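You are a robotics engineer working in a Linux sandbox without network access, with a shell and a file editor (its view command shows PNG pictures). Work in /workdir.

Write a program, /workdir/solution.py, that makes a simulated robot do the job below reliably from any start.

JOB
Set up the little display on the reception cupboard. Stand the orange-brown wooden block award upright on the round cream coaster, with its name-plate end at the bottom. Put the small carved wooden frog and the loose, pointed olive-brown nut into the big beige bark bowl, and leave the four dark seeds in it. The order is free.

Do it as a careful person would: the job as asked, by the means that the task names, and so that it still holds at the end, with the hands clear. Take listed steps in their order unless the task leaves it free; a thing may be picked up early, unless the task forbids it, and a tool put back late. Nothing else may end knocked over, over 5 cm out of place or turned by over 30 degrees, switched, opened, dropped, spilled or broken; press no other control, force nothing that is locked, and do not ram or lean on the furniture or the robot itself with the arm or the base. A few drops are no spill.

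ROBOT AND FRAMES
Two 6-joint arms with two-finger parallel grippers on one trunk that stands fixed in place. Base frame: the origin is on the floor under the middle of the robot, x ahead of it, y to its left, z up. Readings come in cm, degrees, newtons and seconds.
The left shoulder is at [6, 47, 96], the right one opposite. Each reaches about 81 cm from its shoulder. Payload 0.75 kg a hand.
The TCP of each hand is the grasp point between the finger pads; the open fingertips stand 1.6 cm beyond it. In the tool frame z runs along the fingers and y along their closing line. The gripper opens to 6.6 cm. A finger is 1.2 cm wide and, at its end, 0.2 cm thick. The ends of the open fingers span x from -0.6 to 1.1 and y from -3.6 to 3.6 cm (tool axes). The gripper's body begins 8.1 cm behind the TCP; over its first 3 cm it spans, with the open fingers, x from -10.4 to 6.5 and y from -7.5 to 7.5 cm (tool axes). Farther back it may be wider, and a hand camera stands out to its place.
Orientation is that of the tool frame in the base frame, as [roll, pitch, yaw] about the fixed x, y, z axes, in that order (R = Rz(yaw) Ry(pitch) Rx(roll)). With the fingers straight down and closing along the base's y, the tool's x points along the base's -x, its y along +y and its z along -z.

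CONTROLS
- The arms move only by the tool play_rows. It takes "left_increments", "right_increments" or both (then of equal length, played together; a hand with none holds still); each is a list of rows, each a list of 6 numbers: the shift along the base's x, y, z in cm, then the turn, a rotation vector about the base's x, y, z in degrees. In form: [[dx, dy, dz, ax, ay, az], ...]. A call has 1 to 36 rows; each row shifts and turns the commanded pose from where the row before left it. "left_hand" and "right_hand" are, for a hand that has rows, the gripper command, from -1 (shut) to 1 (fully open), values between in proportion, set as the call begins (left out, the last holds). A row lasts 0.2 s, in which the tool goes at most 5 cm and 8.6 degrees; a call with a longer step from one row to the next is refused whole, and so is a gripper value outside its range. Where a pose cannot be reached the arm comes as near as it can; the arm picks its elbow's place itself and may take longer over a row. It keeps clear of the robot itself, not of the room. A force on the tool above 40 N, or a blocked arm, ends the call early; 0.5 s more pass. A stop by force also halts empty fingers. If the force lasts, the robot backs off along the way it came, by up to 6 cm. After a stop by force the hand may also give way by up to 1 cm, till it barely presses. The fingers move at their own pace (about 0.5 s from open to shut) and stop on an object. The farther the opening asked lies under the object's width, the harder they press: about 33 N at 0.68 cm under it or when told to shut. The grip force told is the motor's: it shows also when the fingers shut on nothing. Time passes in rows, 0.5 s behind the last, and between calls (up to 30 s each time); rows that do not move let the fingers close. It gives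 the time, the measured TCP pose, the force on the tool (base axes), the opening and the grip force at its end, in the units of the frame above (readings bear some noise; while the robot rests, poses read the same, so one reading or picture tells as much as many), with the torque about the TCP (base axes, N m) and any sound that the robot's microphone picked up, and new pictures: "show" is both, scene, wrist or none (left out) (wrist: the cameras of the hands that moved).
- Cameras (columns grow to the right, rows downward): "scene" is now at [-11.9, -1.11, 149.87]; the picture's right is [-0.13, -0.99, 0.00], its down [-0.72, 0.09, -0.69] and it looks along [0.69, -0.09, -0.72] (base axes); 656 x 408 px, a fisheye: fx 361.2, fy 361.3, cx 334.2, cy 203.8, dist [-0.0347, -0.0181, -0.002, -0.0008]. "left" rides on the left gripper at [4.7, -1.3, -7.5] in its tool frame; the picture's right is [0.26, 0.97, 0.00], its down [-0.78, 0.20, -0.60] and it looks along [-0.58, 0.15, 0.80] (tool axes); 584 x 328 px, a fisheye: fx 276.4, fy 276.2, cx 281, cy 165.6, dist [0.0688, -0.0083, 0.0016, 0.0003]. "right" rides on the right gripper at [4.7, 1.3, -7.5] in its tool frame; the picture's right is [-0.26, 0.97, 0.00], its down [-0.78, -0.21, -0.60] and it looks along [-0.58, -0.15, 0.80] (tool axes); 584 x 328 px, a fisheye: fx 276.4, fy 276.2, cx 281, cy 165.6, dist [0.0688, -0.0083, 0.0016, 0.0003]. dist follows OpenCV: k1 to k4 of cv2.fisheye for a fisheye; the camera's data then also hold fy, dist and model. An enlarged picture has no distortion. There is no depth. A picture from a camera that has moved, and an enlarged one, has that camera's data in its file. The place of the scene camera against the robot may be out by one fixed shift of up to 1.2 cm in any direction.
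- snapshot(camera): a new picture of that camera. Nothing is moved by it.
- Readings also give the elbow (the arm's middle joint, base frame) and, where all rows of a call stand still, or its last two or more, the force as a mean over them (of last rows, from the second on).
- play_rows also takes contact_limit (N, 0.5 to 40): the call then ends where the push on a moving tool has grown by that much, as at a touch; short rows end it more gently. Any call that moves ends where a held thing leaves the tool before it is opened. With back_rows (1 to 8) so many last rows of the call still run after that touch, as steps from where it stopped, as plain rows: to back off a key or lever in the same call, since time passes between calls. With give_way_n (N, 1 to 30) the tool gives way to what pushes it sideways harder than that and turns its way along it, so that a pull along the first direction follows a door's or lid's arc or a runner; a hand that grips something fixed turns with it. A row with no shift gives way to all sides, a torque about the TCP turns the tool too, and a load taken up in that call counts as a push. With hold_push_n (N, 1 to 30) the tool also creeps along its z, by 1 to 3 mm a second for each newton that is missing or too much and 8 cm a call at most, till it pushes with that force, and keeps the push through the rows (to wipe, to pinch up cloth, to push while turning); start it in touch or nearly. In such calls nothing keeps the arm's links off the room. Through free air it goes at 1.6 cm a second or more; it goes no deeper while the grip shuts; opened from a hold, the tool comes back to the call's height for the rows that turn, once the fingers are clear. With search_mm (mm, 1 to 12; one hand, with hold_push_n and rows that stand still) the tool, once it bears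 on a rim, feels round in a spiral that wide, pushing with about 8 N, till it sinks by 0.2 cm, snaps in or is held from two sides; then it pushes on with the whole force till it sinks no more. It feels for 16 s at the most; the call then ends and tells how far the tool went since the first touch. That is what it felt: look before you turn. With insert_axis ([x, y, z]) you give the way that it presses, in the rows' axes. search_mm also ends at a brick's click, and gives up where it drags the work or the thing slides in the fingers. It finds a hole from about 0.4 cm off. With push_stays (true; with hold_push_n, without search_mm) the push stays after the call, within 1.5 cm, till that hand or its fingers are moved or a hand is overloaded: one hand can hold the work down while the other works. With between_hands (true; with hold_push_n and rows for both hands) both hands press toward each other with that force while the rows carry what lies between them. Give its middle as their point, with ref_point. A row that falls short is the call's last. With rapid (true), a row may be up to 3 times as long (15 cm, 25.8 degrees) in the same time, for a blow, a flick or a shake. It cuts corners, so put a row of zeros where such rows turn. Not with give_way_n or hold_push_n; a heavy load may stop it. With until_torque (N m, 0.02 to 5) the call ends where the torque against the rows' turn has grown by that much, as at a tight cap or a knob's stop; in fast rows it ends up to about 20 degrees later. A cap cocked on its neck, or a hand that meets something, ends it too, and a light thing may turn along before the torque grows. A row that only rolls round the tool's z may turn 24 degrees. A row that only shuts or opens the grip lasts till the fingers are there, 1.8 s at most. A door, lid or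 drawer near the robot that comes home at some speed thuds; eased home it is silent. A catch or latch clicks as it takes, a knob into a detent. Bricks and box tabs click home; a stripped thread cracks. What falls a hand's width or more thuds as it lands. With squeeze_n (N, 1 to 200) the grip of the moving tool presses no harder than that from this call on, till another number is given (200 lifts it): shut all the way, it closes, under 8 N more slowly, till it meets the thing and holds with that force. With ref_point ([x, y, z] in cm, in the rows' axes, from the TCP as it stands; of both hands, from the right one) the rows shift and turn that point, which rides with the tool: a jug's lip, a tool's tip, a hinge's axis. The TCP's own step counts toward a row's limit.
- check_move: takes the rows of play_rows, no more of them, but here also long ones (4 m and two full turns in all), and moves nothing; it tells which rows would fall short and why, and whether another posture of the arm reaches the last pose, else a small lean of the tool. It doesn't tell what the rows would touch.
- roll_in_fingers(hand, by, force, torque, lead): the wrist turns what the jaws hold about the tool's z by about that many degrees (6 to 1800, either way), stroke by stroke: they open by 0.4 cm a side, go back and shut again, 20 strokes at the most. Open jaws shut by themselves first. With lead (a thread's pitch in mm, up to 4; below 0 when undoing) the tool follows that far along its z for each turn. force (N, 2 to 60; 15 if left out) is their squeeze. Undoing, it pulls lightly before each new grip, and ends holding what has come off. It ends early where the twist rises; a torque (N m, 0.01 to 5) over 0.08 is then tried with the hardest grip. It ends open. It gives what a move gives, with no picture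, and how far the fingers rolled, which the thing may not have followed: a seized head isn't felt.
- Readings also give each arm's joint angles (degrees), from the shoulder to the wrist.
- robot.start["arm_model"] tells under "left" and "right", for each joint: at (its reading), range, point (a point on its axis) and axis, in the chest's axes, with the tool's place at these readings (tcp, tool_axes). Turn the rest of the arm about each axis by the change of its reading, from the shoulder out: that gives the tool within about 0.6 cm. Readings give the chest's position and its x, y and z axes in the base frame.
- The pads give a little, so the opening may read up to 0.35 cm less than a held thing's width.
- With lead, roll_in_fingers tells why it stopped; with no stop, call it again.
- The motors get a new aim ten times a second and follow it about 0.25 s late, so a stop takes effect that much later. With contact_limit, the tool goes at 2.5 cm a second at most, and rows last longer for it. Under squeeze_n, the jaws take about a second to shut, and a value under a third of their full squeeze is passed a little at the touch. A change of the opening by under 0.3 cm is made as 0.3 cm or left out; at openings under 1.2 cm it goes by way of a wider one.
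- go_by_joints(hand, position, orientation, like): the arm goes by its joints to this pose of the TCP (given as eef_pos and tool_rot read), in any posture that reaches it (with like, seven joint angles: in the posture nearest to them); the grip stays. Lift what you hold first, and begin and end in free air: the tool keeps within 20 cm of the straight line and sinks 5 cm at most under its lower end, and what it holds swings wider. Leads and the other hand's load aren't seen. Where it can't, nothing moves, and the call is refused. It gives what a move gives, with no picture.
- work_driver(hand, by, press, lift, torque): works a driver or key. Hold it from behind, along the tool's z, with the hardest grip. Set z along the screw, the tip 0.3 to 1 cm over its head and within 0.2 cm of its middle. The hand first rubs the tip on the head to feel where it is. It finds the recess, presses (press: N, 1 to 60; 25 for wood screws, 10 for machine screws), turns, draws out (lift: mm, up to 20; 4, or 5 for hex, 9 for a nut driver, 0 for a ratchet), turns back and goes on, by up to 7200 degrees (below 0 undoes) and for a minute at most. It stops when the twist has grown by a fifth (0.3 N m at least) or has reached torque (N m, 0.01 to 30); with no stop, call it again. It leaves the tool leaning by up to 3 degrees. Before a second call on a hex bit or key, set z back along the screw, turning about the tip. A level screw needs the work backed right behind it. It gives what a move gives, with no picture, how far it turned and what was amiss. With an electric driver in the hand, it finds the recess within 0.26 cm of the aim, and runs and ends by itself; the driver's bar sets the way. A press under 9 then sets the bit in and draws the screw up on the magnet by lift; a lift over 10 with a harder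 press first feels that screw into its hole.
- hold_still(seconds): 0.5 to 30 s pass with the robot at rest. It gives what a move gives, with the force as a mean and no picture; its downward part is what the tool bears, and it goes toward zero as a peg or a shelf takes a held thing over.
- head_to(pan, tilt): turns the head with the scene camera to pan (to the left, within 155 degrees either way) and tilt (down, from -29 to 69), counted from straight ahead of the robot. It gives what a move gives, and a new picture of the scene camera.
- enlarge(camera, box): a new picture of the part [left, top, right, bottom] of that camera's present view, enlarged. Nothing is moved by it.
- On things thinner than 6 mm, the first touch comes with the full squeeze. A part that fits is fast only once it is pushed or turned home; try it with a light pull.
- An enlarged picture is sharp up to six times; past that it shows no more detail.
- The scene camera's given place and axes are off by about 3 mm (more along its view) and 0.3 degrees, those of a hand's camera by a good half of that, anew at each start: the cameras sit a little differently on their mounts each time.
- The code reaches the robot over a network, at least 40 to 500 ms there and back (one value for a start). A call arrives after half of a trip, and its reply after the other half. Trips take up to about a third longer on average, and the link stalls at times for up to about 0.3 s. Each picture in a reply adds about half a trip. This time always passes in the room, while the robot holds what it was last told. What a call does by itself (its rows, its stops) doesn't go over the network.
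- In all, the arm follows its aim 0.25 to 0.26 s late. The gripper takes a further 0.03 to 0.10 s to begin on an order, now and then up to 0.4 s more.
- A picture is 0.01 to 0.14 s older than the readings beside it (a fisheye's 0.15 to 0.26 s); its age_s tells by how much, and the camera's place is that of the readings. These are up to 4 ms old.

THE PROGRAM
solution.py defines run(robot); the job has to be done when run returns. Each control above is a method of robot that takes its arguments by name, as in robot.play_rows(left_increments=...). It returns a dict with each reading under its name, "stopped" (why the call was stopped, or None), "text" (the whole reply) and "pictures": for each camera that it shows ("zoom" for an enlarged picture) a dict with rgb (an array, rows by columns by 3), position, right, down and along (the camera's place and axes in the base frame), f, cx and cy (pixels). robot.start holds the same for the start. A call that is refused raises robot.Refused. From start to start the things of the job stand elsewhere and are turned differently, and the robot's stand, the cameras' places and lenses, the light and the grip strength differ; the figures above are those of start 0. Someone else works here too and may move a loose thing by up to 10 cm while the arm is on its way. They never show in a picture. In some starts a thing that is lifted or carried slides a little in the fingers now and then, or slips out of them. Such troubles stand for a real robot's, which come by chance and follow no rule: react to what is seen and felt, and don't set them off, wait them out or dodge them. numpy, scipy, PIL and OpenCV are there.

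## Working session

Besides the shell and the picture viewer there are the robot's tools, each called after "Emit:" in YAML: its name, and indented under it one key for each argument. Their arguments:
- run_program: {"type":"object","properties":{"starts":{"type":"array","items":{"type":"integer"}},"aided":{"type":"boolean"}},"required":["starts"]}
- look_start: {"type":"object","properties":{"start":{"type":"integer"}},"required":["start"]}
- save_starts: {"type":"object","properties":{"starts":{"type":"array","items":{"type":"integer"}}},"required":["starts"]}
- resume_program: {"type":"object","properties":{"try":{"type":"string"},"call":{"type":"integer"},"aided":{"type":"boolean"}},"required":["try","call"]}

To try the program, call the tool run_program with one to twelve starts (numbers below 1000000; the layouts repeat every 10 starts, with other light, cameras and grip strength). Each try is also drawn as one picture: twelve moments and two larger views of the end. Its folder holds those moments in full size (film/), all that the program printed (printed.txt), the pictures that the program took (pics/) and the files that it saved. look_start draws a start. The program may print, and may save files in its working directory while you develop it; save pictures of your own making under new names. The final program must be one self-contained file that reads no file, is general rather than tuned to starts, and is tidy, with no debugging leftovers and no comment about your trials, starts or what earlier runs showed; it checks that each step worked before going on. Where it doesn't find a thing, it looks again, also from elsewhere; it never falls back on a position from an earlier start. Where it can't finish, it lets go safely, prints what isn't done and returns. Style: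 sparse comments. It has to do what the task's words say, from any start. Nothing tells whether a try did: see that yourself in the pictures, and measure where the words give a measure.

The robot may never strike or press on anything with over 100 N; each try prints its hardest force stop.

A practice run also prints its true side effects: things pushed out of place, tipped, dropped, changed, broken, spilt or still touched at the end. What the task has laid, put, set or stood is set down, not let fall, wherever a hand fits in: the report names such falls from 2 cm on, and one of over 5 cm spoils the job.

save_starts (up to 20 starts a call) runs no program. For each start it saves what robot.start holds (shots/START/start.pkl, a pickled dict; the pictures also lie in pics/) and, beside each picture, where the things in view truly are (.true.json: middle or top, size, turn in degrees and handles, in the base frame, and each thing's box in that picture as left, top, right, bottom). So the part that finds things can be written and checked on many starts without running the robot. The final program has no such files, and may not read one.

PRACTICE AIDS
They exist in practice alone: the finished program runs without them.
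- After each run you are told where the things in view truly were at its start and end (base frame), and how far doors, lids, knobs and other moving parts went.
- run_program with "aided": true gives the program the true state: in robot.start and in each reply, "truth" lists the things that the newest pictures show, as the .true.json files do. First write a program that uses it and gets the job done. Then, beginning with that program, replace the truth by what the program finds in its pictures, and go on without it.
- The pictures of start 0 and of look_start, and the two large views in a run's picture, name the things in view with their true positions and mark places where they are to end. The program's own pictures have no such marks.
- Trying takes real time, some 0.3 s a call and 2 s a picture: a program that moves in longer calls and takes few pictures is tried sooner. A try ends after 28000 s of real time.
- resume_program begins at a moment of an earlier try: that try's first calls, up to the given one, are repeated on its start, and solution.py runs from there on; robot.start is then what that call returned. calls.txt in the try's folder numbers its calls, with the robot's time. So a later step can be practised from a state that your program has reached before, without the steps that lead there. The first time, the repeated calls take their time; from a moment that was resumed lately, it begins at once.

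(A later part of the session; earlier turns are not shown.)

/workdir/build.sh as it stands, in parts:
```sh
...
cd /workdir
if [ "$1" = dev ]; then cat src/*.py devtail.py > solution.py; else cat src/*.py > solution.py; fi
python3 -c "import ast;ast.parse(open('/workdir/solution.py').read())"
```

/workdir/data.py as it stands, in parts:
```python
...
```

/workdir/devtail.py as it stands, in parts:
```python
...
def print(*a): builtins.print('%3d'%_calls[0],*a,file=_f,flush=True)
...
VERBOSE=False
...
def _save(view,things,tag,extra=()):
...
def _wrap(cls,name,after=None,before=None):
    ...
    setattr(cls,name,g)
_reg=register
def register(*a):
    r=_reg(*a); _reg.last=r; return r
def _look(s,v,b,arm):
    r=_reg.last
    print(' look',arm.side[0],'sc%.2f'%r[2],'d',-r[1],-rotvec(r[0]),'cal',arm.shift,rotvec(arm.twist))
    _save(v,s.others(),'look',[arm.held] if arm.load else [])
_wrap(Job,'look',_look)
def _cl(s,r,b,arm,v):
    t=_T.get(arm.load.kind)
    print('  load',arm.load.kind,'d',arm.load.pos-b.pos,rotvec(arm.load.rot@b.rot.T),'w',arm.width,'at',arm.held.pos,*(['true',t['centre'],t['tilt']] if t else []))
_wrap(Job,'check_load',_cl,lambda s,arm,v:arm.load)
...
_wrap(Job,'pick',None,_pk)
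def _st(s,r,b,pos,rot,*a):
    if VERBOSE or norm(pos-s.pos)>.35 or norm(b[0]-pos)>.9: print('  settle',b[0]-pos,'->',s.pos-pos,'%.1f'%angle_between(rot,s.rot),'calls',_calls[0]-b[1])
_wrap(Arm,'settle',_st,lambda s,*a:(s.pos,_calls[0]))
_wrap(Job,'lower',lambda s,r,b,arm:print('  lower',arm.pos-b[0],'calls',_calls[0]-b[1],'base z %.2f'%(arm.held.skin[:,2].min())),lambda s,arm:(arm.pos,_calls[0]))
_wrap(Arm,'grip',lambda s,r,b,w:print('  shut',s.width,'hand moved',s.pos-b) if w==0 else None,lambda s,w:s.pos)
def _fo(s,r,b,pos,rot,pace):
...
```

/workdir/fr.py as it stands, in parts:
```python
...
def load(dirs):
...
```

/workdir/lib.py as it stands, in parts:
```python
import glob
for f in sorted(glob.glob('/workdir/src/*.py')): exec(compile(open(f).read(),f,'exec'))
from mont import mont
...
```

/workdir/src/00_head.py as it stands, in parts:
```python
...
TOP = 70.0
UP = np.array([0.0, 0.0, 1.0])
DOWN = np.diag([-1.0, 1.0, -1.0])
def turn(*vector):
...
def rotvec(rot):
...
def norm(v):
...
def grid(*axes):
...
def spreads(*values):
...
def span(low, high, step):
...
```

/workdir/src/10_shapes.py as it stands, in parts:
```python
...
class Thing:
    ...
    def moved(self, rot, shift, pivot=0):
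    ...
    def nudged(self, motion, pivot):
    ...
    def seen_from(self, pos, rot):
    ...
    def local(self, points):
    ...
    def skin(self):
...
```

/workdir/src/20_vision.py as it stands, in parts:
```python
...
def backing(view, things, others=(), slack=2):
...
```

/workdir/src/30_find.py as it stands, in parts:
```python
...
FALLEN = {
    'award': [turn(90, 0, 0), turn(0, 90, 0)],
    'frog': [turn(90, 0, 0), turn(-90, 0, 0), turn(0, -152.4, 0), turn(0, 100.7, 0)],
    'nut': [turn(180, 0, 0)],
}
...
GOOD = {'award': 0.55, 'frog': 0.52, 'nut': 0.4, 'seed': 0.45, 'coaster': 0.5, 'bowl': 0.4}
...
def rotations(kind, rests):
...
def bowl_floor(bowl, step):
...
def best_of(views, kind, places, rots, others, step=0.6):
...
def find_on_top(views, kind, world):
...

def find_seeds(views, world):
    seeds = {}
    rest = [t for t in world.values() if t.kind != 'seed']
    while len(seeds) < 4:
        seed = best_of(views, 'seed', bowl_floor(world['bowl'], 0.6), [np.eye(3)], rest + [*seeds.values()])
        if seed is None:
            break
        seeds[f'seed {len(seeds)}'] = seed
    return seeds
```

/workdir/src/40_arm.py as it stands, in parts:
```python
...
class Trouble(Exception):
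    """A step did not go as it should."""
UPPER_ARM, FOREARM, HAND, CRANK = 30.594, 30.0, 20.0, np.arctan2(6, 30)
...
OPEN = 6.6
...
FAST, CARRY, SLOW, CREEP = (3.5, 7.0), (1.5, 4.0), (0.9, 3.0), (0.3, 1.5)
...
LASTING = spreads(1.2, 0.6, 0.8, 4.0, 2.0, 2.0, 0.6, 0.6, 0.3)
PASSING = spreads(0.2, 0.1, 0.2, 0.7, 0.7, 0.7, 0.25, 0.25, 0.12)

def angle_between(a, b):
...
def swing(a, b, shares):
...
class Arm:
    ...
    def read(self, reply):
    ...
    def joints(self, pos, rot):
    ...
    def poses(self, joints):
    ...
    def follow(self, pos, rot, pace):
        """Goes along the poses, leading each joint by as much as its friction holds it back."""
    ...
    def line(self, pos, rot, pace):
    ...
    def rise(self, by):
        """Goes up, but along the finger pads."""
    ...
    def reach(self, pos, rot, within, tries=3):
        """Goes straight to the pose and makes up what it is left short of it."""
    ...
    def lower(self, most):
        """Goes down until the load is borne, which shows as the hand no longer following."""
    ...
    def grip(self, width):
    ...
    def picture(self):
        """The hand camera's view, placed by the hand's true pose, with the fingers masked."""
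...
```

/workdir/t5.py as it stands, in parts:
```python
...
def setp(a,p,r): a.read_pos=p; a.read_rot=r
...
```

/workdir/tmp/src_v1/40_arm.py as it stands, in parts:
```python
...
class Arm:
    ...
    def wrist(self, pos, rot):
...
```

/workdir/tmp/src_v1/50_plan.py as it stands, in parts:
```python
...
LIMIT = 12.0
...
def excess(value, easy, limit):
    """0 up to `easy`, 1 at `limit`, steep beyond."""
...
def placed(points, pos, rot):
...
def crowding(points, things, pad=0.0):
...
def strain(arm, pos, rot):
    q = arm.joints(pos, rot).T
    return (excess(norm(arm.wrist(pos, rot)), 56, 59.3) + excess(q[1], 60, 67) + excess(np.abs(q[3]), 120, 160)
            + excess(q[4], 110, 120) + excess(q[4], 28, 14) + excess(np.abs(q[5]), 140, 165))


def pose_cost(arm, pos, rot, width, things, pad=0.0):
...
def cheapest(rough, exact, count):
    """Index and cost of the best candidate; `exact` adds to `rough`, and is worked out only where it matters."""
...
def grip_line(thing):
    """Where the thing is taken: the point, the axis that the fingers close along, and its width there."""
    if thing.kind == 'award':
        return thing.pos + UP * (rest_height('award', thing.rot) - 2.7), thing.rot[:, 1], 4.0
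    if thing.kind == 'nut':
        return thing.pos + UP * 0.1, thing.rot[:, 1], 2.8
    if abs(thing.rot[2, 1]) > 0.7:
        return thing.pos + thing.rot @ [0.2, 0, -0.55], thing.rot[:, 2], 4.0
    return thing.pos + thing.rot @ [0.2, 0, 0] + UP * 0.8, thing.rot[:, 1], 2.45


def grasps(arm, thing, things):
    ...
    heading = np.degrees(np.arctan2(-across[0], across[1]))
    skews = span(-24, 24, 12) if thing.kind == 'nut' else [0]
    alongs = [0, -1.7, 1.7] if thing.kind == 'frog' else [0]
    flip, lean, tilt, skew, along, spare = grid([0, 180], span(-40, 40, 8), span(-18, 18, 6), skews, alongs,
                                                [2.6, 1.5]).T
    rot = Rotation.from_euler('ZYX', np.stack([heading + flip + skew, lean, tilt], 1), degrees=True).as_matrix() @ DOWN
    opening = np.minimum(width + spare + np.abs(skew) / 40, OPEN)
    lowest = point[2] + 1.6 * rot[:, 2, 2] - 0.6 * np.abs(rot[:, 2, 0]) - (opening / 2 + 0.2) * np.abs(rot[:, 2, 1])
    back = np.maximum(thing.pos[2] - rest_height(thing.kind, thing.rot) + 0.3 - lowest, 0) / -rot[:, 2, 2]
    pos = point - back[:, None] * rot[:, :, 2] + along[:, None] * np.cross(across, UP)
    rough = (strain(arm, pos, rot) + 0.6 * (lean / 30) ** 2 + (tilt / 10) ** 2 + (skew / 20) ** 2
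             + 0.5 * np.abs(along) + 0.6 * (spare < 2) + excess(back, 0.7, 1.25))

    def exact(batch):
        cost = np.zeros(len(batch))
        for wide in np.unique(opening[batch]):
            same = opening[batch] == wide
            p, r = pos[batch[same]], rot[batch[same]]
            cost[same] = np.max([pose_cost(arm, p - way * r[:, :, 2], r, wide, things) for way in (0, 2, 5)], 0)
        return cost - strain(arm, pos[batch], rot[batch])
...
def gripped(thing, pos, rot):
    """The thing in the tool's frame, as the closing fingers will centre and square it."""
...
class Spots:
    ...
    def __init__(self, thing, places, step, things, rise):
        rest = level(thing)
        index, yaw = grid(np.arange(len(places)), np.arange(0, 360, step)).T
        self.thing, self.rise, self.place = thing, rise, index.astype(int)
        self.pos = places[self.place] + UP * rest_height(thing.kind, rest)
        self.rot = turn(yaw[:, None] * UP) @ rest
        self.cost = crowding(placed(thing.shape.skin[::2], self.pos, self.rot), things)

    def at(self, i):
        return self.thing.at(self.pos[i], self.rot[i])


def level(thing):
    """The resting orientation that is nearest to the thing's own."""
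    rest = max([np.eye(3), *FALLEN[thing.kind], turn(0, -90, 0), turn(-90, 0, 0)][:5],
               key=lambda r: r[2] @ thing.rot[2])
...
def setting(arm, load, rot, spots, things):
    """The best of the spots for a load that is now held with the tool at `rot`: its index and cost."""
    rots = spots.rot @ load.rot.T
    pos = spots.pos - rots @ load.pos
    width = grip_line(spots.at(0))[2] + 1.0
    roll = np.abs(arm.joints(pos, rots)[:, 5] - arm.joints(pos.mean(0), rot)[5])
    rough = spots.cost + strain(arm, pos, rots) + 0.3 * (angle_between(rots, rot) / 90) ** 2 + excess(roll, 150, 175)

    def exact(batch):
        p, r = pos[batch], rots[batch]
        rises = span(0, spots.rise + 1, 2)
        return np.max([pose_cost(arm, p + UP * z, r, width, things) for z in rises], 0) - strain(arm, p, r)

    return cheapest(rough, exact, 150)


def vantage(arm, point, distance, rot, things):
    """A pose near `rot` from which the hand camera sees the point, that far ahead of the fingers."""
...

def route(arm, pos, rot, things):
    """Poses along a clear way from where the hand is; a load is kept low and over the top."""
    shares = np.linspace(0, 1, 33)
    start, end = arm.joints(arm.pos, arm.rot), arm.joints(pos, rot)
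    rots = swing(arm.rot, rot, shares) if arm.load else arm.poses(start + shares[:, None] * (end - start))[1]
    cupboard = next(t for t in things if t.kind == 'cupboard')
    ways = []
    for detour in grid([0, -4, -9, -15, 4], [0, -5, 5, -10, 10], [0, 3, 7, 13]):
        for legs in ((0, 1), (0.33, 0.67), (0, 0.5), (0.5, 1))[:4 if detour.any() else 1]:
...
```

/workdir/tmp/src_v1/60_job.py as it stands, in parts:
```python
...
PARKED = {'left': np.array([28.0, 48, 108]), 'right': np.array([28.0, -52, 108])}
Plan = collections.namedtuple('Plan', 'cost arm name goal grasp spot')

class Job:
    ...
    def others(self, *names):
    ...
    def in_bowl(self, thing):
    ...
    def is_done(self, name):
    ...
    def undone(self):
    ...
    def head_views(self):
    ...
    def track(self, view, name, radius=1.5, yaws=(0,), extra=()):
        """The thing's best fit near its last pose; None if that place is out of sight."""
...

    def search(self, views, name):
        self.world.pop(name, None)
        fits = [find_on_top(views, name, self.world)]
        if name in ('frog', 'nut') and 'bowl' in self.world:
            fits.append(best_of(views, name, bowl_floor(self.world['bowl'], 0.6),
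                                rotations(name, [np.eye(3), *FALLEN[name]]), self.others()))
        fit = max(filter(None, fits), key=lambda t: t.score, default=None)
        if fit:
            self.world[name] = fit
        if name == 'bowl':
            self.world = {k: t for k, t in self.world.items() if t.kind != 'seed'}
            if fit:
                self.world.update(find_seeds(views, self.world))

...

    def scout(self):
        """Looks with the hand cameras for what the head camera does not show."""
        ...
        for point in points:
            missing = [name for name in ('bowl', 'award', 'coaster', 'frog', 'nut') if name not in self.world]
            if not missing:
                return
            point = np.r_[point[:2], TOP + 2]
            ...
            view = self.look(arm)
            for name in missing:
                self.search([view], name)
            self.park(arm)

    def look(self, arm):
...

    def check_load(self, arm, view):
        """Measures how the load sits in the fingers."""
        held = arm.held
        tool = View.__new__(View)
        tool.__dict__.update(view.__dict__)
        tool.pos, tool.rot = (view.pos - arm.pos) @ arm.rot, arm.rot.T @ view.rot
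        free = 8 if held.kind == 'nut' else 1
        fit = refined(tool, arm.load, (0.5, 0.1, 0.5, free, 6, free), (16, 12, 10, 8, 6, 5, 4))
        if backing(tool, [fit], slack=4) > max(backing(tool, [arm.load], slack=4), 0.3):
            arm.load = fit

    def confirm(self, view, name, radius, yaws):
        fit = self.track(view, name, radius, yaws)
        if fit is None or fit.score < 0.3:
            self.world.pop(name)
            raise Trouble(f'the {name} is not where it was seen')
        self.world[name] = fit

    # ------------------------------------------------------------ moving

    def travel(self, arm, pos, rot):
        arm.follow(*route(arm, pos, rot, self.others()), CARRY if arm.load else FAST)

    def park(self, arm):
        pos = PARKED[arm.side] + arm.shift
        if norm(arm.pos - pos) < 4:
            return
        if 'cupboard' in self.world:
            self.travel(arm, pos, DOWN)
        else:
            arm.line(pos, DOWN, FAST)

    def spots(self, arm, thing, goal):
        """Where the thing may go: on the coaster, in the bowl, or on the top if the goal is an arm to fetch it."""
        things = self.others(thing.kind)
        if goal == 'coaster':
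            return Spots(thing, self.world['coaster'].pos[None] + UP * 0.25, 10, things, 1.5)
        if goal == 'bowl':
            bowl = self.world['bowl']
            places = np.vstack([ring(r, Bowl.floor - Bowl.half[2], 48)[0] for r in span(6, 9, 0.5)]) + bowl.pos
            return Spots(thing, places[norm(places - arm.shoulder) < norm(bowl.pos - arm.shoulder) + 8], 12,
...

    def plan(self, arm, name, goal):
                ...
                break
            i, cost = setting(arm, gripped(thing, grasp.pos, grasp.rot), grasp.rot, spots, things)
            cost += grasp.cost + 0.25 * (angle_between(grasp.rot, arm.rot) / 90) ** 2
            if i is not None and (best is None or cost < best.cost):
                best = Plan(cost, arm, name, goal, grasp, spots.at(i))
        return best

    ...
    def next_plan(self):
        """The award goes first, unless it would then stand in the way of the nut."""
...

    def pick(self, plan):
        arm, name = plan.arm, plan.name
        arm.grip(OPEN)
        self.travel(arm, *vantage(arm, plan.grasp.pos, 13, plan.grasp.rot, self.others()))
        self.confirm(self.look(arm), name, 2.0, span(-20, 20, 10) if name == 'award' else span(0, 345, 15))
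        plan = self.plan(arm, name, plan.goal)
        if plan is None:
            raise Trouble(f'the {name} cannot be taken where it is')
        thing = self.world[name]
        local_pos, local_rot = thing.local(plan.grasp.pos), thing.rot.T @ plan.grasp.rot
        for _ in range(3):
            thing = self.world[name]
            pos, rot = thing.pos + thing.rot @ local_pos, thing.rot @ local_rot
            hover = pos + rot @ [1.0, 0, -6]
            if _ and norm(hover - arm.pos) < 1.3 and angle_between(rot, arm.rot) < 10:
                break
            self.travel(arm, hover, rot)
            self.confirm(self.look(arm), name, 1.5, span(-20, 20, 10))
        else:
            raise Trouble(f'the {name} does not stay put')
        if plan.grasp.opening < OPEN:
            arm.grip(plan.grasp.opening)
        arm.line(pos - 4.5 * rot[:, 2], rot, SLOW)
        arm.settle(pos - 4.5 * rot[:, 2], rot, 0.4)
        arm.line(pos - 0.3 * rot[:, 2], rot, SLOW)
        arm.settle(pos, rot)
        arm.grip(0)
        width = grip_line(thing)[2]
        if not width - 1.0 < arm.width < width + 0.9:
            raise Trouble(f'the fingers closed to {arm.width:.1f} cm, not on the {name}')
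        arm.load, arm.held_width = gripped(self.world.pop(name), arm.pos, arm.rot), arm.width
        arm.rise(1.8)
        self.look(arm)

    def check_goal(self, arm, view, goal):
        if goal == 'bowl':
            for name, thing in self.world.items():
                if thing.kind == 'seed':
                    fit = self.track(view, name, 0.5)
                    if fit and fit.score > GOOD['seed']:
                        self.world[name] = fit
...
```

```bash
cd /workdir && cat > ed.py <<'E'
def sub(f,a,b,n=1):
    f='/workdir/src/'+f if not f.endswith('tail.py') else f
    s=open(f).read(); assert a in s,(f,a); open(f,'w').write(s.replace(a,b,n))
def between(f,a,b,new):
    f='/workdir/src/'+f if not f.endswith('tail.py') else f
    s=open(f).read(); i=s.index(a); j=s.index(b,i) if b else len(s); open(f,'w').write(s[:i]+new+s[j:])
E
python3 - <<'E'
from ed import *
sub('40_arm.py','spreads(0.2, 0.1, 0.2, 0.7, 0.7, 0.7, 0.25, 0.25, 0.12)','spreads(0.15, 0.1, 0.15, 0.5, 0.5, 0.5, 0.25, 0.25, 0.1)')
sub('50_plan.py','''    return (excess(norm(arm.wrist(pos, rot)), 56, 59.3) + excess(q[1], 60, 67) + excess(np.abs(q[3]), 120, 160)
''','''    stretch = norm(pos - HAND * rot[..., 2] - arm.shoulder - arm.errors[6:])
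    return (excess(stretch, 56, 59.3) + excess(q[1], 60, 67) + excess(np.abs(q[3]), 120, 160)
''')
sub('50_plan.py',"thing.rot) - 2.7)","thing.rot) - 3.0)")
sub('50_plan.py',"thing.rot) + 0.3 - lowest, 0)","thing.rot) + 0.4 - lowest, 0)")
sub('50_plan.py',"excess(back, 0.7, 1.25)","excess(back, 0.8, 1.35)")
sub('50_plan.py','''        self.thing, self.rise, self.place = thing, rise, index.astype(int)
        self.pos = places[self.place] + UP''','''        self.thing, self.rise = thing, rise
        self.pos = places[index.astype(int)] + UP''')
between('50_plan.py','def route(',None,'''def route(arm, start, end, load, width, things):
    """Poses along a clear way, or None; a load is kept low and over the top."""
    shares = np.linspace(0, 1, 33)
    timings = np.array([shares, np.clip(2 * shares - 1, 0, 1), np.clip(2 * shares, 0, 1)])
    first, last = arm.joints(*start), arm.joints(*end)
    turns = [swing(start[1], end[1], t) if load else arm.poses(first + t[:, None] * (last - first))[1]
             for t in timings]
    cupboard = next(t for t in things if t.kind == 'cupboard')
    ways = []
    for detour in grid([0, -4, -9, -15, 4], [0, -5, 5, -10, 10], [0, 3, 7, 13]):
        for legs in ((0, 1), (0.33, 0.67), (0, 0.5), (0.5, 1))[:4 if detour.any() else 1]:
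            corners = np.vstack([start[0], start[0] + np.outer(legs, end[0] - start[0]) + detour, end[0]])
            along = np.r_[0, np.cumsum(norm(np.diff(corners, axis=0)) + 1e-6)]
            ways.append((np.stack([np.interp(shares * along[-1], along, c) for c in corners.T], 1), along[-1]))
    paths, lengths = map(np.array, zip(*ways))
    rough = 0.04 * (lengths - lengths[0]) + (0.3 * (paths - paths[0])[..., 2].mean(1) if load else 0)

    def exact(batch):
        way, timing = divmod(batch[0], 3)
        path, rots = paths[way], turns[timing]
        pad = 0.3 * np.minimum(np.minimum(shares, 1 - shares) * lengths[way], 4 if load else 7)
        cost = pose_cost(arm, path, rots, width, things, pad)
        if load:
            cost += crowding(placed(load.skin, path, rots), things, pad)
            cost += excess(cupboard.local(path + rots @ load.pos)[:, 0], 4, 1)
        jump = np.abs(np.diff(arm.joints(path, rots), axis=0)).max()
        allowed = np.maximum(cost[0] * np.minimum(2 - 4 * shares, 1), cost[-1] * np.minimum(4 * shares - 2, 1))
        return np.array([(cost - np.maximum(allowed, 0)).max() + LIMIT * (jump > 60)])

    i, _ = cheapest((rough[:, None] + [0, 0.4, 0.4]).ravel(), exact, 1)
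    return None if i is None else (paths[i // 3][1:], turns[i % 3][1:])


''')

J='60_job.py'
sub(J,'''Plan = coll''','''NAMES = ('bowl', 'award', 'coaster', 'frog', 'nut')
LIFT = 2.0
Plan = coll''')
between(J,'    def search(self','    def scout(','''    def find_anywhere(self, views, name):
        fits = [find_on_top(views, name, self.world)]
        if name in ('frog', 'nut') and 'bowl' in self.world:
            fits.append(best_of(views, name, bowl_floor(self.world['bowl'], 0.6),
                                rotations(name, [np.eye(3), *FALLEN[name]]), self.others(name)))
        return max(filter(None, fits), key=lambda t: t.score, default=None)

    def update(self, name, fit):
        """Enters a thing in the map; what lies in the bowl goes along with it."""
        if name == 'bowl' and name in self.world:
            shift = fit.pos - self.world[name].pos
            self.world.update({k: t.at(t.pos + shift) for k, t in self.world.items() if self.in_bowl(t)})
        self.world[name] = fit

    def refresh(self, views, name):
        known = self.world.get(name)
        if known:
            fits = list(filter(None, (self.track(view, name, 0.5) for view in views)))
            fit = max(fits, key=lambda t: t.score, default=None)
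            if fit is None or fit.score > GOOD[name]:
                if fit and norm(fit.pos - known.pos) > 0.6:
                    self.update(name, fit)
                return
        fit = self.find_anywhere(views, name)
        if fit:
            self.update(name, fit)
        elif known and name not in ('bowl', 'coaster'):
            del self.world[name]

    def survey(self):
        """Brings the map up to date from the head camera, with the arms out of the way."""
        for arm in self.arms:
            self.park(arm)
        views = self.head_views()
        for name in NAMES:
            if name == 'award' or not (name in ('frog', 'nut') and self.is_done(name)):
                self.refresh(views, name)
            if name == 'bowl' and name in self.world:
                find_seeds(views, self.world)
        self.scout()

''')
sub(J,'''missing = [name for name in ('bowl', 'award', 'coaster', 'frog', 'nut') if name not in self.world]''','''missing = [name for name in NAMES if name not in self.world]''')
sub(J,'''            for name in missing:
                self.search([view], name)
''','''            for name in missing:
                self.refresh([view], name)
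''')
between(J,'    def check_load(','    def spots(','''    def check_load(self, arm, view):
        """Measures how the load sits in the fingers."""
        held, axes = arm.held, np.kron(np.eye(2), arm.rot)
        free = 8 if held.kind == 'nut' else 1
        doubt = axes @ spreads(0.4, 0.08, 0.4, free, 5, free) @ axes.T + spreads(0, 0, 0.9, 0, 0, 0)
        fit = register(view, [held], arm.pos, doubt, 3)
        if fit.score > max(backing(view, [held], slack=3), 0.3):
            arm.load = held.nudged(fit.motion, arm.pos).seen_from(arm.pos, arm.rot)

    def confirm(self, view, name, radius, yaws):
        fit = self.track(view, name, radius, yaws)
        if fit is None or fit.score < 0.3:
            del self.world[name]
            raise Trouble(f'the {name} is not where it was seen')
        self.world[name] = fit

    def get_bearings(self, arm):
        """Finds out where the hand truly is, from well above the things on its side."""
        mine = sorted(self.others('cupboard'), key=lambda t: norm(t.pos - arm.shoulder))[:3]
        point = np.r_[np.mean([t.pos[:2] for t in mine], 0), TOP + 2]
        for distance, yaw in ((21, 0), (18, 50), (21, -50)):
            if not arm.located:
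                self.travel(arm, *vantage(arm, point, distance, turn(0, 0, yaw) @ DOWN, self.others()))
                self.look(arm)
        if not arm.located:
            raise Trouble(f'the {arm.side} hand camera does not show the things as mapped')

    # ------------------------------------------------------------ moving

    def travel(self, arm, pos, rot):
        way = route(arm, (arm.pos, arm.rot), (pos, rot), arm.load, arm.width, self.others())
        if way is None:
            raise Trouble(f'the {arm.side} hand finds no clear way')
        arm.follow(*way, CARRY if arm.load else FAST)

    def park(self, arm):
        if norm(arm.pos - PARKED[arm.side]) < 4:
            return
        if 'cupboard' in self.world:
            self.travel(arm, PARKED[arm.side], DOWN)
        else:
            arm.line(PARKED[arm.side], DOWN, FAST)

''')
sub(J,'''            i, cost = setting(arm, gripped(thing, grasp.pos, grasp.rot), grasp.rot, spots, things)
''','''            load = gripped(thing, grasp.pos, grasp.rot)
            i, cost = setting(arm, load, grasp.rot, spots, things)
''')
sub(J,'''            if i is not None and (best is None or cost < best.cost):
                best = Plan''','''            if i is None or (best and cost > best.cost):
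                continue
            pos, rot = spots.hand(i, load)
            if route(arm, (grasp.pos + UP * LIFT, grasp.rot), (pos + UP * spots.rise, rot), load, 3, things):
                best = Plan''')
sub('50_plan.py','''        return self.thing.at(self.pos[i], self.rot[i])
''','''        return self.thing.at(self.pos[i], self.rot[i])

    def hand(self, i, load):
        rot = self.rot[i] @ load.rot.T
        return self.pos[i] - rot @ load.pos, rot
''')
sub('50_plan.py','''    rots = spots.rot @ load.rot.T
    pos = spots.pos - rots @ load.pos
''','''    pos, rots = spots.hand(slice(None), load)
''')
between(J,'    def pick(self',None,'''    def pick(self, plan):
        arm, name = plan.arm, plan.name
        arm.grip(OPEN)
        self.get_bearings(arm)
        self.travel(arm, *vantage(arm, plan.grasp.pos, 13, plan.grasp.rot, self.others()))
        self.confirm(self.look(arm), name, 2.0, span(-20, 20, 10) if name == 'award' else span(0, 345, 15))
        plan = self.plan(arm, name, plan.goal)
        if plan is None:
            raise Trouble(f'the {name} cannot be taken where it is')
        seen = self.world[name]
        self.travel(arm, plan.grasp.pos + plan.grasp.rot @ [1.0, 0, -6], plan.grasp.rot)
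        self.confirm(self.look(arm), name, 1.5, span(-20, 20, 10))
        thing = self.world[name]
        if norm(thing.pos - seen.pos) > 1.5 or angle_between(thing.rot, seen.rot) > 25:
            raise Trouble(f'the {name} has moved')
        change = thing.rot @ seen.rot.T
        pos, rot = thing.pos + change @ (plan.grasp.pos - seen.pos), change @ plan.grasp.rot
        if plan.grasp.opening < OPEN:
            arm.grip(plan.grasp.opening)
        arm.reach(pos - 4.8 * rot[:, 2], rot, 0.35)
        arm.reach(pos - 0.8 * rot[:, 2], rot, 0.2)
        arm.reach(pos, rot, 0.25, 1)
        arm.grip(0)
        width = grip_line(thing)[2]
        if not width - 1.0 < arm.width < width + 0.9:
            raise Trouble(f'the fingers closed to {arm.width:.1f} cm, not on the {name}')
        arm.load, arm.held_width = gripped(self.world.pop(name), arm.pos, arm.rot), arm.width
        arm.rise(LIFT)
        self.check_load(arm, arm.picture())

    def check_goal(self, arm, goal):
        """Looks whether the goal has been moved, and how the load and the hand stand to it."""
        if goal in ('bowl', 'coaster'):
            fit = find_on_top(self.head_views(), goal, {**self.world, 'load': arm.held})
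            if fit and norm(fit.pos - self.world[goal].pos) > 0.8:
                self.update(goal, fit)
        view = self.look(arm)
        for name in [name for name, t in self.world.items() if t.kind == 'seed']:
            fit = self.track(view, name, 0.5)
            if fit and fit.score > GOOD['seed']:
                self.world[name] = fit

    def put(self, arm, goal):
        """Carries the load to the goal and sets it down there."""
        name = arm.load.kind
        for attempt in range(5):
            spots = self.spots(arm, arm.held, goal)
            if attempt:
                spots.cost += 0.3 * norm((spots.pos - arm.held.pos)[:, :2])
            i, _ = setting(arm, arm.load, arm.rot, spots, self.others())
            if i is None:
                raise Trouble(f'there is no room for the {name}')
            pos, rot = spots.hand(i, arm.load)
            above = pos + UP * spots.rise
            if attempt and norm((above - arm.pos)[:2]) < 2 and angle_between(rot, arm.rot) < 15:
                break
            self.travel(arm, above, rot)
            self.check_goal(arm, goal)
        else:
            raise Trouble(f'the {name} does not come to its place')
        arm.reach(above, rot, 0.3)
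        arm.reach(pos + UP * 0.8, rot, 0.2, 2)
        arm.lower(3.0)
        self.world[name] = spots.at(i)
        self.let_go(arm)
        self.travel(arm, *vantage(arm, spots.pos[i] + UP * (4 if name == 'award' else 0), 12, arm.rot, self.others()))
        arm.grip(OPEN)
        self.confirm(self.look(arm), name, 2.0, span(-30, 30, 10))

    def let_go(self, arm):
        arm.load = None
        arm.grip(min(arm.width + 1.2, OPEN))
        arm.rise(6)

    def free(self, arm):
        """Sets down what the hand still holds, on a free place if it can, and takes the hand off the things."""
        if arm.load:
            try:
                return self.put(arm, arm)
            except Trouble as trouble:
                print(trouble)
        if arm.load:
            arm.lower(15)
        if arm.load or arm.pos[2] < TOP + 14:
            self.let_go(arm)

    def step(self):
        """Moves one thing; tells whether there was anything left to do."""
        for arm in self.arms:
            self.free(arm)
        self.survey()
        if not self.undone():
            return False
        plan = self.next_plan()
        if plan is None:
            raise Trouble('nothing that is left can be found and reached')
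        self.pick(plan)
        self.put(plan.arm, plan.goal)
        self.moves[plan.name] += 1
        return True

    def run(self):
        for _ in range(10):
            try:
                if not self.step():
                    return
            except (Trouble, self.robot.Refused) as trouble:
                print(trouble)
        for arm in self.arms:
            try:
                self.free(arm)
                self.park(arm)
            except (Trouble, self.robot.Refused) as trouble:
                print(trouble)
        if self.undone():
            print('not done:', ', '.join(self.undone()))


def run(robot):
    Job(robot).run()
''')
between('30_find.py','def find_seeds',None,'''def find_seeds(views, world):
    """Adds to the map those of the four seeds that it lacks."""
    for i in range(sum(t.kind == 'seed' for t in world.values()), 4):
        seed = best_of(views, 'seed', bowl_floor(world['bowl'], 0.6), [np.eye(3)], [*world.values()])
        if seed is None:
            break
        world[f'seed {i}'] = seed


''')
between('devtail.py','_reg=register','def _cl(','''_reg=register
def register(*a):
    r=_reg(*a); _reg.last=r; _reg.n+=1; return r
_reg.n=0
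def _look(s,v,b,arm):
    r=_reg.last
    print(' look',arm.side[0],'sc%.2f'%r.score,'n%d'%(_reg.n-b[2]),'d',arm.pos-b[0],rotvec(arm.rot@b[1].T),'cal',arm.lasting)
    _save(v,s.others(),'look',[arm.held] if arm.load else [])
_wrap(Job,'look',_look,lambda s,arm:(arm.pos,arm.rot,_reg.n+bool(arm.load)))
''')
sub('devtail.py',"""*(['true',t['centre'],t['tilt']] if t else []))""","""'sc%.2f'%_reg.last.score,*(['true',t['centre'],t['tilt']] if t else []))
    _save(v,[b.moved(arm.rot,arm.pos)],'load',[arm.held])""")
between('devtail.py','def _st(',"_wrap(Arm,'grip'",'''def _st(s,r,b,pos,rot,*a):
    if VERBOSE or norm(pos-s.pos)>.35: print('  settle',b[0]-pos,'->',s.pos-pos,'%.1f'%angle_between(rot,s.rot),'calls',_calls[0]-b[1])
_wrap(Arm,'reach',_st,lambda s,*a:(s.pos,_calls[0]))
_wrap(Arm,'lower',lambda s,r,b,m:print('  lower',s.pos-b[0],'calls',_calls[0]-b[1],'base z %.2f'%(s.held.skin[:,2].min())),lambda s,m:(s.pos,_calls[0]))
''')
E
./build.sh dev && cat t5.py && time python3 t5.py 2>&1 | sed 's/  */ /g' | tail -50
```

```text
from lib import *
from data import logs
import time
class R:
    start={'left_eef_pos':[28,48,108],'right_eef_pos':[28,-52,108],'left_tool_rot':[180,0,180],'right_tool_rot':[180,0,180],'left_gripper_width':6.6,'right_gripper_width':6.6}
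def desc(rot):
    return 'lean%3.0f tilt%3.0f'%(np.degrees(np.arcsin(rot[2,0])),np.degrees(np.arcsin(rot[2,1])))
def setp(a,p,r): a.read_pos=p; a.read_rot=r
def go(j,a,p,r):
    P,Rr=route(a,p,r,j.others()); L=norm(np.diff(np.vstack([a.pos,P]),axis=0)).sum()-norm(p-a.pos); setp(a,p,r); return '%.0f'%L
for r,T,P,S in logs():
    j=Job(R); j.world=true_things(T); print(r[-2:])
    for n in range(7):
        t0=time.process_time()
        if not j.undone(): break
        p=j.next_plan()
        if p is None: print('  NO PLAN',j.undone()); break
        a=p.arm; g=p.grasp; th=j.world[p.name]; load=gripped(th,g.pos,g.rot); rot=p.spot.rot@load.rot.T; pos=p.spot.pos-rot@load.pos
        line='  %s %s->%s c%.1f g%.1f %s o%.1f d%.1f -> %s d%.1f yaw%.0f'%(a.side[0],p.name,getattr(p.goal,'side',p.goal),p.cost,g.cost,desc(g.rot),g.opening,norm(a.wrist(g.pos,g.rot)),p.spot.pos[:2].round(0),norm(a.wrist(pos,rot)),angle_between(rot,g.rot))
        if p.goal=='bowl':
            H=placed(hand_points(a,grip_line(th)[2]+1),pos,rot)
            line+=' r%.1f wall %.1f/%.1f seed %.1f/%.1f'%(norm((p.spot.pos-j.world['bowl'].pos)[:2]),j.world['bowl'].distance(H).min(),j.world['bowl'].distance(p.spot.skin).min(),min(t.distance(H).min() for t in j.others() if t.kind=='seed'),min(t.distance(p.spot.skin).min() for t in j.others() if t.kind=='seed'))
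        line+=' det'
        try:
            a.width=6.6
            line+=' '+go(j,a,*vantage(a,g.pos,13,g.rot,j.others())); a.located=True
            line+=' '+go(j,a,g.pos+g.rot@[1,0,-6],g.rot)
            setp(a,g.pos+UP*1.8,g.rot); a.load=load; a.width=grip_line(th)[2]; j.world.pop(p.name)
            line+=' '+go(j,a,pos+UP*(7.9 if p.goal=='bowl' else 1.5),rot)
            a.load=None; j.world[p.name]=p.spot; setp(a,pos+UP*6,rot); a.width+=1.2
            line+=' '+go(j,a,*vantage(a,p.spot.pos+UP*(4 if p.name=='award' else 0),12,a.rot,j.others()))
            line+=' '+go(j,a,PARKED[a.side],DOWN)
        except Trouble as e: line+=' !! '+str(e); a.load=None; j.world[p.name]=p.spot; setp(a,PARKED[a.side],DOWN)
        j.moves[p.name]+=1
        if p.cost>1.4 or '!!' in line: print(line,'%.0fs'%(time.process_time()-t0))
10
Traceback (most recent call last):
 File "/workdir/t5.py", line 19, in <module>
 line=' %s %s->%s c%.1f g%.1f %s o%.1f d%.1f -> %s d%.1f yaw%.0f'%(a.side[0],p.name,getattr(p.goal,'side',p.goal),p.cost,g.cost,desc(g.rot),g.opening,norm(a.wrist(g.pos,g.rot)),p.spot.pos[:2].round(0),norm(a.wrist(pos,rot)),angle_between(rot,g.rot))
 ^^^^^^^
AttributeError: 'Arm' object has no attribute 'wrist'. Did you mean: 'rise'?
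real	0m4.238s
user	0m4.194s
sys	0m0.237s
```

```bash
cd /workdir && python3 - <<'E'
s=open('t5.py').read()
s=s.replace("def setp(a,p,r): a.read_pos=p; a.read_rot=r","def setp(a,p,r): a.pos=p; a.rot=r\nArm.wrist=lambda a,p,r:p-HAND*r[:,2]-a.shoulder")
s=s.replace("P,Rr=route(a,p,r,j.others());","w=route(a,(a.pos,a.rot),(p,r),a.load,a.width,j.others())\n    if w is None: raise Trouble('no way')\n    P,Rr=w;")
s=s.replace("UP*1.8","UP*LIFT")
open('t5.py','w').write(s)
E
time python3 t5.py 2>&1 | sed 's/  */ /g' | tail -50
```

```text
10
 l award->coaster c2.0 g1.9 lean -8 tilt-12 o6.6 d58.1 -> [49. 26.] d46.9 yaw12 det 0 0 1 -0 -0 2s
11
12
 l nut->left c4.5 g3.3 lean 24 tilt -5 o5.7 d47.2 -> [41. 13.] d42.8 yaw6 det 0 0 1 0 0 16s
13
14
 l nut->right c1.9 g0.1 lean -8 tilt 0 o5.4 d56.0 -> [40. 8.] d50.4 yaw40 det 0 0 0 0 -0 1s
15
 r frog->bowl c3.7 g3.2 lean-32 tilt 5 o4.0 d37.1 -> [ 58. -28.] d51.6 yaw6 r7.0 wall 2.1/0.7 seed 0.5/0.3 det 0 0 7 0 0 6s
16
17
 l nut->right c4.6 g4.1 lean-32 tilt 5 o6.0 d52.8 -> [41. -5.] d52.9 yaw14 det 0 1 9 0 0 9s
18
 l nut->right c2.4 g1.8 lean-32 tilt 0 o5.7 d56.8 -> [44. -6.] d55.0 yaw48 det 1 1 0 0 0 2s
19
 l nut->right c2.9 g1.3 lean-32 tilt 0 o5.7 d55.2 -> [47. 3.] d55.5 yaw52 det -0 2 0 0 0 1s
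real	2m40.329s
user	2m39.631s
sys	0m0.754s
```

Emit:
run_program:
  starts: [2,0,7,1,3,6]
  aided: true

```text
start 2: the program ran to its end; ended at 745 s after 354 calls; force stops 0; side effects: coaster was pushed out of place; picture: runs/012_start2/film.png
truly, at the start (base frame, cm): gum block award middle [42.9, 4.0, 76.2], turned 2.0 degrees; coaster middle [44.1, 26.7, 70.2], turned -21.0 degrees; wooden frog middle [44.4, -34.9, 72.5], turned -135.0 degrees; paperbark bowl middle [53.6, -17.3, 73.9], turned -135.0 degrees; bunya nut middle [55.7, 22.4, 71.2], turned 50.0 degrees; black bean seed middle [50.5, -14.1, 72.5], turned 75.0 degrees; black bean seed middle [50.4, -20.5, 72.5], turned -135.0 degrees; black bean seed middle [56.8, -14.2, 72.5], turned 5.0 degrees; black bean seed middle [56.8, -20.5, 72.5], turned -65.0 degrees
truly, at the end (base frame, cm): gum block award middle [39.9, 50.1, 76.7], turned 7.0 degrees; coaster middle [40.3, 50.8, 70.2], turned -20.0 degrees; wooden frog middle [51.9, -23.7, 72.4], turned -99.0 degrees; paperbark bowl middle [53.5, -17.6, 73.9], turned -135.0 degrees; bunya nut middle [53.6, -10.0, 72.4], turned 172.0 degrees
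truly, parts that move: map cupboard door turns from 0 (shut) to 100 (open) degrees: 0 at the start, 0 to 0 on the way, 0 at the end; screen standby key slides from 0 (shut) to 3 (open) mm: -0 at the start, -0 to -0 on the way, -0 at the end; screen next key slides from 0 (shut) to 3 (open) mm: -0 at the start, -0 to -0 on the way, -0 at the end; leaflet cupboard door turns from 0 (shut) to 100 (open) degrees: 0 at the start, 0 to 0 on the way, 0 at the end

start 0: the program ran to its end; ended at 493 s after 238 calls; force stops 0; side effects: none; picture: runs/012_start0/film.png
truly, at the start (base frame, cm): gum block award middle [49.7, 2.5, 76.2], turned -140.0 degrees; coaster middle [49.2, 26.3, 70.2], turned -100.0 degrees; wooden frog middle [43.9, -26.0, 72.5], turned 128.0 degrees; paperbark bowl middle [57.2, -13.8, 73.9], turned -135.0 degrees; bunya nut middle [57.2, 19.0, 71.2], turned -95.0 degrees; black bean seed middle [54.0, -10.6, 72.5], turned 75.0 degrees; black bean seed middle [54.0, -17.0, 72.5], turned -135.0 degrees; black bean seed middle [60.4, -10.6, 72.5], turned 5.0 degrees; black bean seed middle [60.4, -17.0, 72.5], turned -65.0 degrees
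truly, at the end (base frame, cm): gum block award middle [49.3, 26.2, 76.7], turned -138.0 degrees; coaster middle [49.3, 26.3, 70.2], turned -100.0 degrees; wooden frog middle [51.8, -13.9, 73.7], turned 176.0 degrees; paperbark bowl middle [57.3, -14.0, 73.9], turned -136.0 degrees; bunya nut middle [58.4, -6.3, 72.4], turned 144.0 degrees
truly, parts that move: map cupboard door turns from 0 (shut) to 100 (open) degrees: 0 at the start, 0 to 0 on the way, 0 at the end; leaflet cupboard door turns from 0 (shut) to 100 (open) degrees: 0 at the start, 0 to 0 on the way, 0 at the end; screen standby key slides from 0 (shut) to 3 (open) mm: -0 at the start, -0 to -0 on the way, -0 at the end; screen next key slides from 0 (shut) to 3 (open) mm: -0 at the start, -0 to -0 on the way, -0 at the end

start 7: the program ran to its end; ended at 379 s after 189 calls; force stops 0; side effects: none; picture: runs/012_start7/film.png
truly, at the start (base frame, cm): gum block award middle [44.2, 6.2, 76.2], turned 65.0 degrees; coaster middle [39.5, 13.9, 70.2], turned -52.0 degrees; wooden frog middle [41.6, -33.3, 72.5], turned 36.0 degrees; paperbark bowl middle [53.6, -17.3, 73.9], turned -135.0 degrees; bunya nut middle [55.6, 7.0, 71.2], turned 11.0 degrees; black bean seed middle [50.5, -20.5, 72.5], turned -135.0 degrees; black bean seed middle [50.5, -14.1, 72.5], turned 75.0 degrees; black bean seed middle [56.8, -20.5, 72.5], turned -65.0 degrees; black bean seed middle [56.8, -14.2, 72.5], turned 5.0 degrees
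truly, at the end (base frame, cm): gum block award middle [40.1, 14.2, 76.7], turned 66.0 degrees; coaster middle [39.6, 13.9, 70.2], turned -52.0 degrees; wooden frog middle [48.9, -21.5, 74.0], turned -169.0 degrees; paperbark bowl middle [53.6, -17.3, 73.9], turned -135.0 degrees; bunya nut middle [46.0, -15.2, 72.4], turned 75.0 degrees
truly, parts that move: leaflet cupboard door turns from 0 (shut) to 100 (open) degrees: 0 at the start, 0 to 0 on the way, 0 at the end; screen standby key slides from 0 (shut) to 3 (open) mm: -0 at the start, -0 to -0 on the way, -0 at the end; screen next key slides from 0 (shut) to 3 (open) mm: -0 at the start, -0 to -0 on the way, -0 at the end
solution.py:1397: RuntimeWarning: invalid value encountered in arccos
  if t.rot[2,2]<.99: s+=' tilt%.0f'%np.degrees(np.arccos(t.rot[2,2]))

start 1: the program ran to its end; ended at 358 s after 151 calls; force stops 0; side effects: none; picture: runs/012_start1/film.png
truly, at the start (base frame, cm): gum block award middle [42.1, -0.8, 76.2], turned -147.0 degrees; coaster middle [38.5, 20.4, 70.2], turned -169.0 degrees; wooden frog middle [44.4, -34.9, 72.5], turned -135.0 degrees; paperbark bowl middle [53.6, -17.3, 73.9], turned -135.0 degrees; bunya nut middle [44.0, 29.5, 71.2], turned 107.0 degrees; black bean seed middle [50.5, -14.1, 72.5], turned 75.0 degrees; black bean seed middle [50.4, -20.5, 72.5], turned -135.0 degrees; black bean seed middle [56.8, -14.2, 72.5], turned 5.0 degrees; black bean seed middle [56.8, -20.5, 72.5], turned -65.0 degrees
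truly, at the end (base frame, cm): gum block award middle [38.4, 20.8, 76.7], turned -147.0 degrees; coaster middle [38.5, 20.3, 70.2], turned -169.0 degrees; wooden frog middle [47.3, -16.3, 73.7], turned -52.0 degrees; paperbark bowl middle [53.5, -17.4, 73.9], turned -135.0 degrees; bunya nut middle [54.8, -25.3, 72.4], turned 7.0 degrees
truly, parts that move: map cupboard door turns from 0 (shut) to 100 (open) degrees: 0 at the start, 0 to 0 on the way, 0 at the end; leaflet cupboard door turns from 0 (shut) to 100 (open) degrees: 0 at the start, 0 to 0 on the way, 0 at the end; screen standby key slides from 0 (shut) to 3 (open) mm: -0 at the start, -0 to -0 on the way, -0 at the end; screen next key slides from 0 (shut) to 3 (open) mm: -0 at the start, -0 to -0 on the way, -0 at the end

start 3: the program ran to its end; ended at 330 s after 175 calls; force stops 1, the hardest at 40 N; side effects: none; picture: runs/012_start3/film.png
truly, at the start (base frame, cm): gum block award middle [42.5, -2.2, 76.2], turned 29.0 degrees; coaster middle [45.9, 26.7, 70.2], turned -127.0 degrees; wooden frog middle [41.7, -31.3, 72.5], turned -94.0 degrees; paperbark bowl middle [53.6, -17.3, 73.9], turned -135.0 degrees; bunya nut middle [48.9, 11.3, 71.2], turned -77.0 degrees; black bean seed middle [50.5, -14.1, 72.5], turned 75.0 degrees; black bean seed middle [50.4, -20.5, 72.5], turned -135.0 degrees; black bean seed middle [56.8, -14.2, 72.5], turned 5.0 degrees; black bean seed middle [56.8, -20.5, 72.5], turned -65.0 degrees
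truly, at the end (base frame, cm): gum block award middle [45.9, 26.5, 76.7], turned 49.0 degrees; coaster middle [46.0, 26.6, 70.2], turned -127.0 degrees; wooden frog middle [47.0, -16.6, 73.7], turned -59.0 degrees; paperbark bowl middle [53.6, -17.3, 73.9], turned -135.0 degrees; bunya nut middle [55.8, -24.6, 72.4], turned -166.0 degrees
truly, parts that move: map cupboard door turns from 0 (shut) to 100 (open) degrees: 0 at the start, 0 to 0 on the way, 0 at the end; leaflet cupboard door turns from 0 (shut) to 100 (open) degrees: 0 at the start, 0 to 0 on the way, 0 at the end; screen standby key slides from 0 (shut) to 3 (open) mm: -0 at the start, -0 to -0 on the way, -0 at the end; screen next key slides from 0 (shut) to 3 (open) mm: -0 at the start, -0 to -0 on the way, -0 at the end

start 6: the program ran to its end; ended at 397 s after 182 calls; force stops 0; side effects: none; picture: runs/012_start6/film.png
truly, at the start (base frame, cm): gum block award middle [37.8, 2.3, 76.2], turned 52.0 degrees; coaster middle [40.0, 21.2, 70.2], turned -132.0 degrees; wooden frog middle [44.4, -34.9, 72.5], turned -135.0 degrees; paperbark bowl middle [53.6, -17.3, 73.9], turned -135.0 degrees; bunya nut middle [51.5, 9.2, 71.2], turned 21.0 degrees; black bean seed middle [50.4, -20.5, 72.5], turned -135.0 degrees; black bean seed middle [50.5, -14.1, 72.5], turned 75.0 degrees; black bean seed middle [56.8, -20.5, 72.5], turned -65.0 degrees; black bean seed middle [56.8, -14.2, 72.5], turned 5.0 degrees
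truly, at the end (base frame, cm): gum block award middle [39.8, 21.0, 76.7], turned 51.0 degrees; coaster middle [40.1, 21.2, 70.2], turned -132.0 degrees; wooden frog middle [47.1, -16.6, 74.1], turned -51.0 degrees; paperbark bowl middle [53.4, -17.2, 73.9], turned -135.0 degrees; bunya nut middle [53.5, -24.8, 72.4], turned 2.0 degrees
truly, parts that move: map cupboard door turns from 0 (shut) to 100 (open) degrees: 0 at the start, 0 to 0 on the way, 0 at the end; leaflet cupboard door turns from 0 (shut) to 100 (open) degrees: 0 at the start, 0 to 0 on the way, 0 at the end; screen standby key slides from 0 (shut) to 3 (open) mm: -0 at the start, -0 to -0 on the way, -0 at the end; screen next key slides from 0 (shut) to 3 (open) mm: -0 at the start, -0 to -0 on the way, -0 at the end
```

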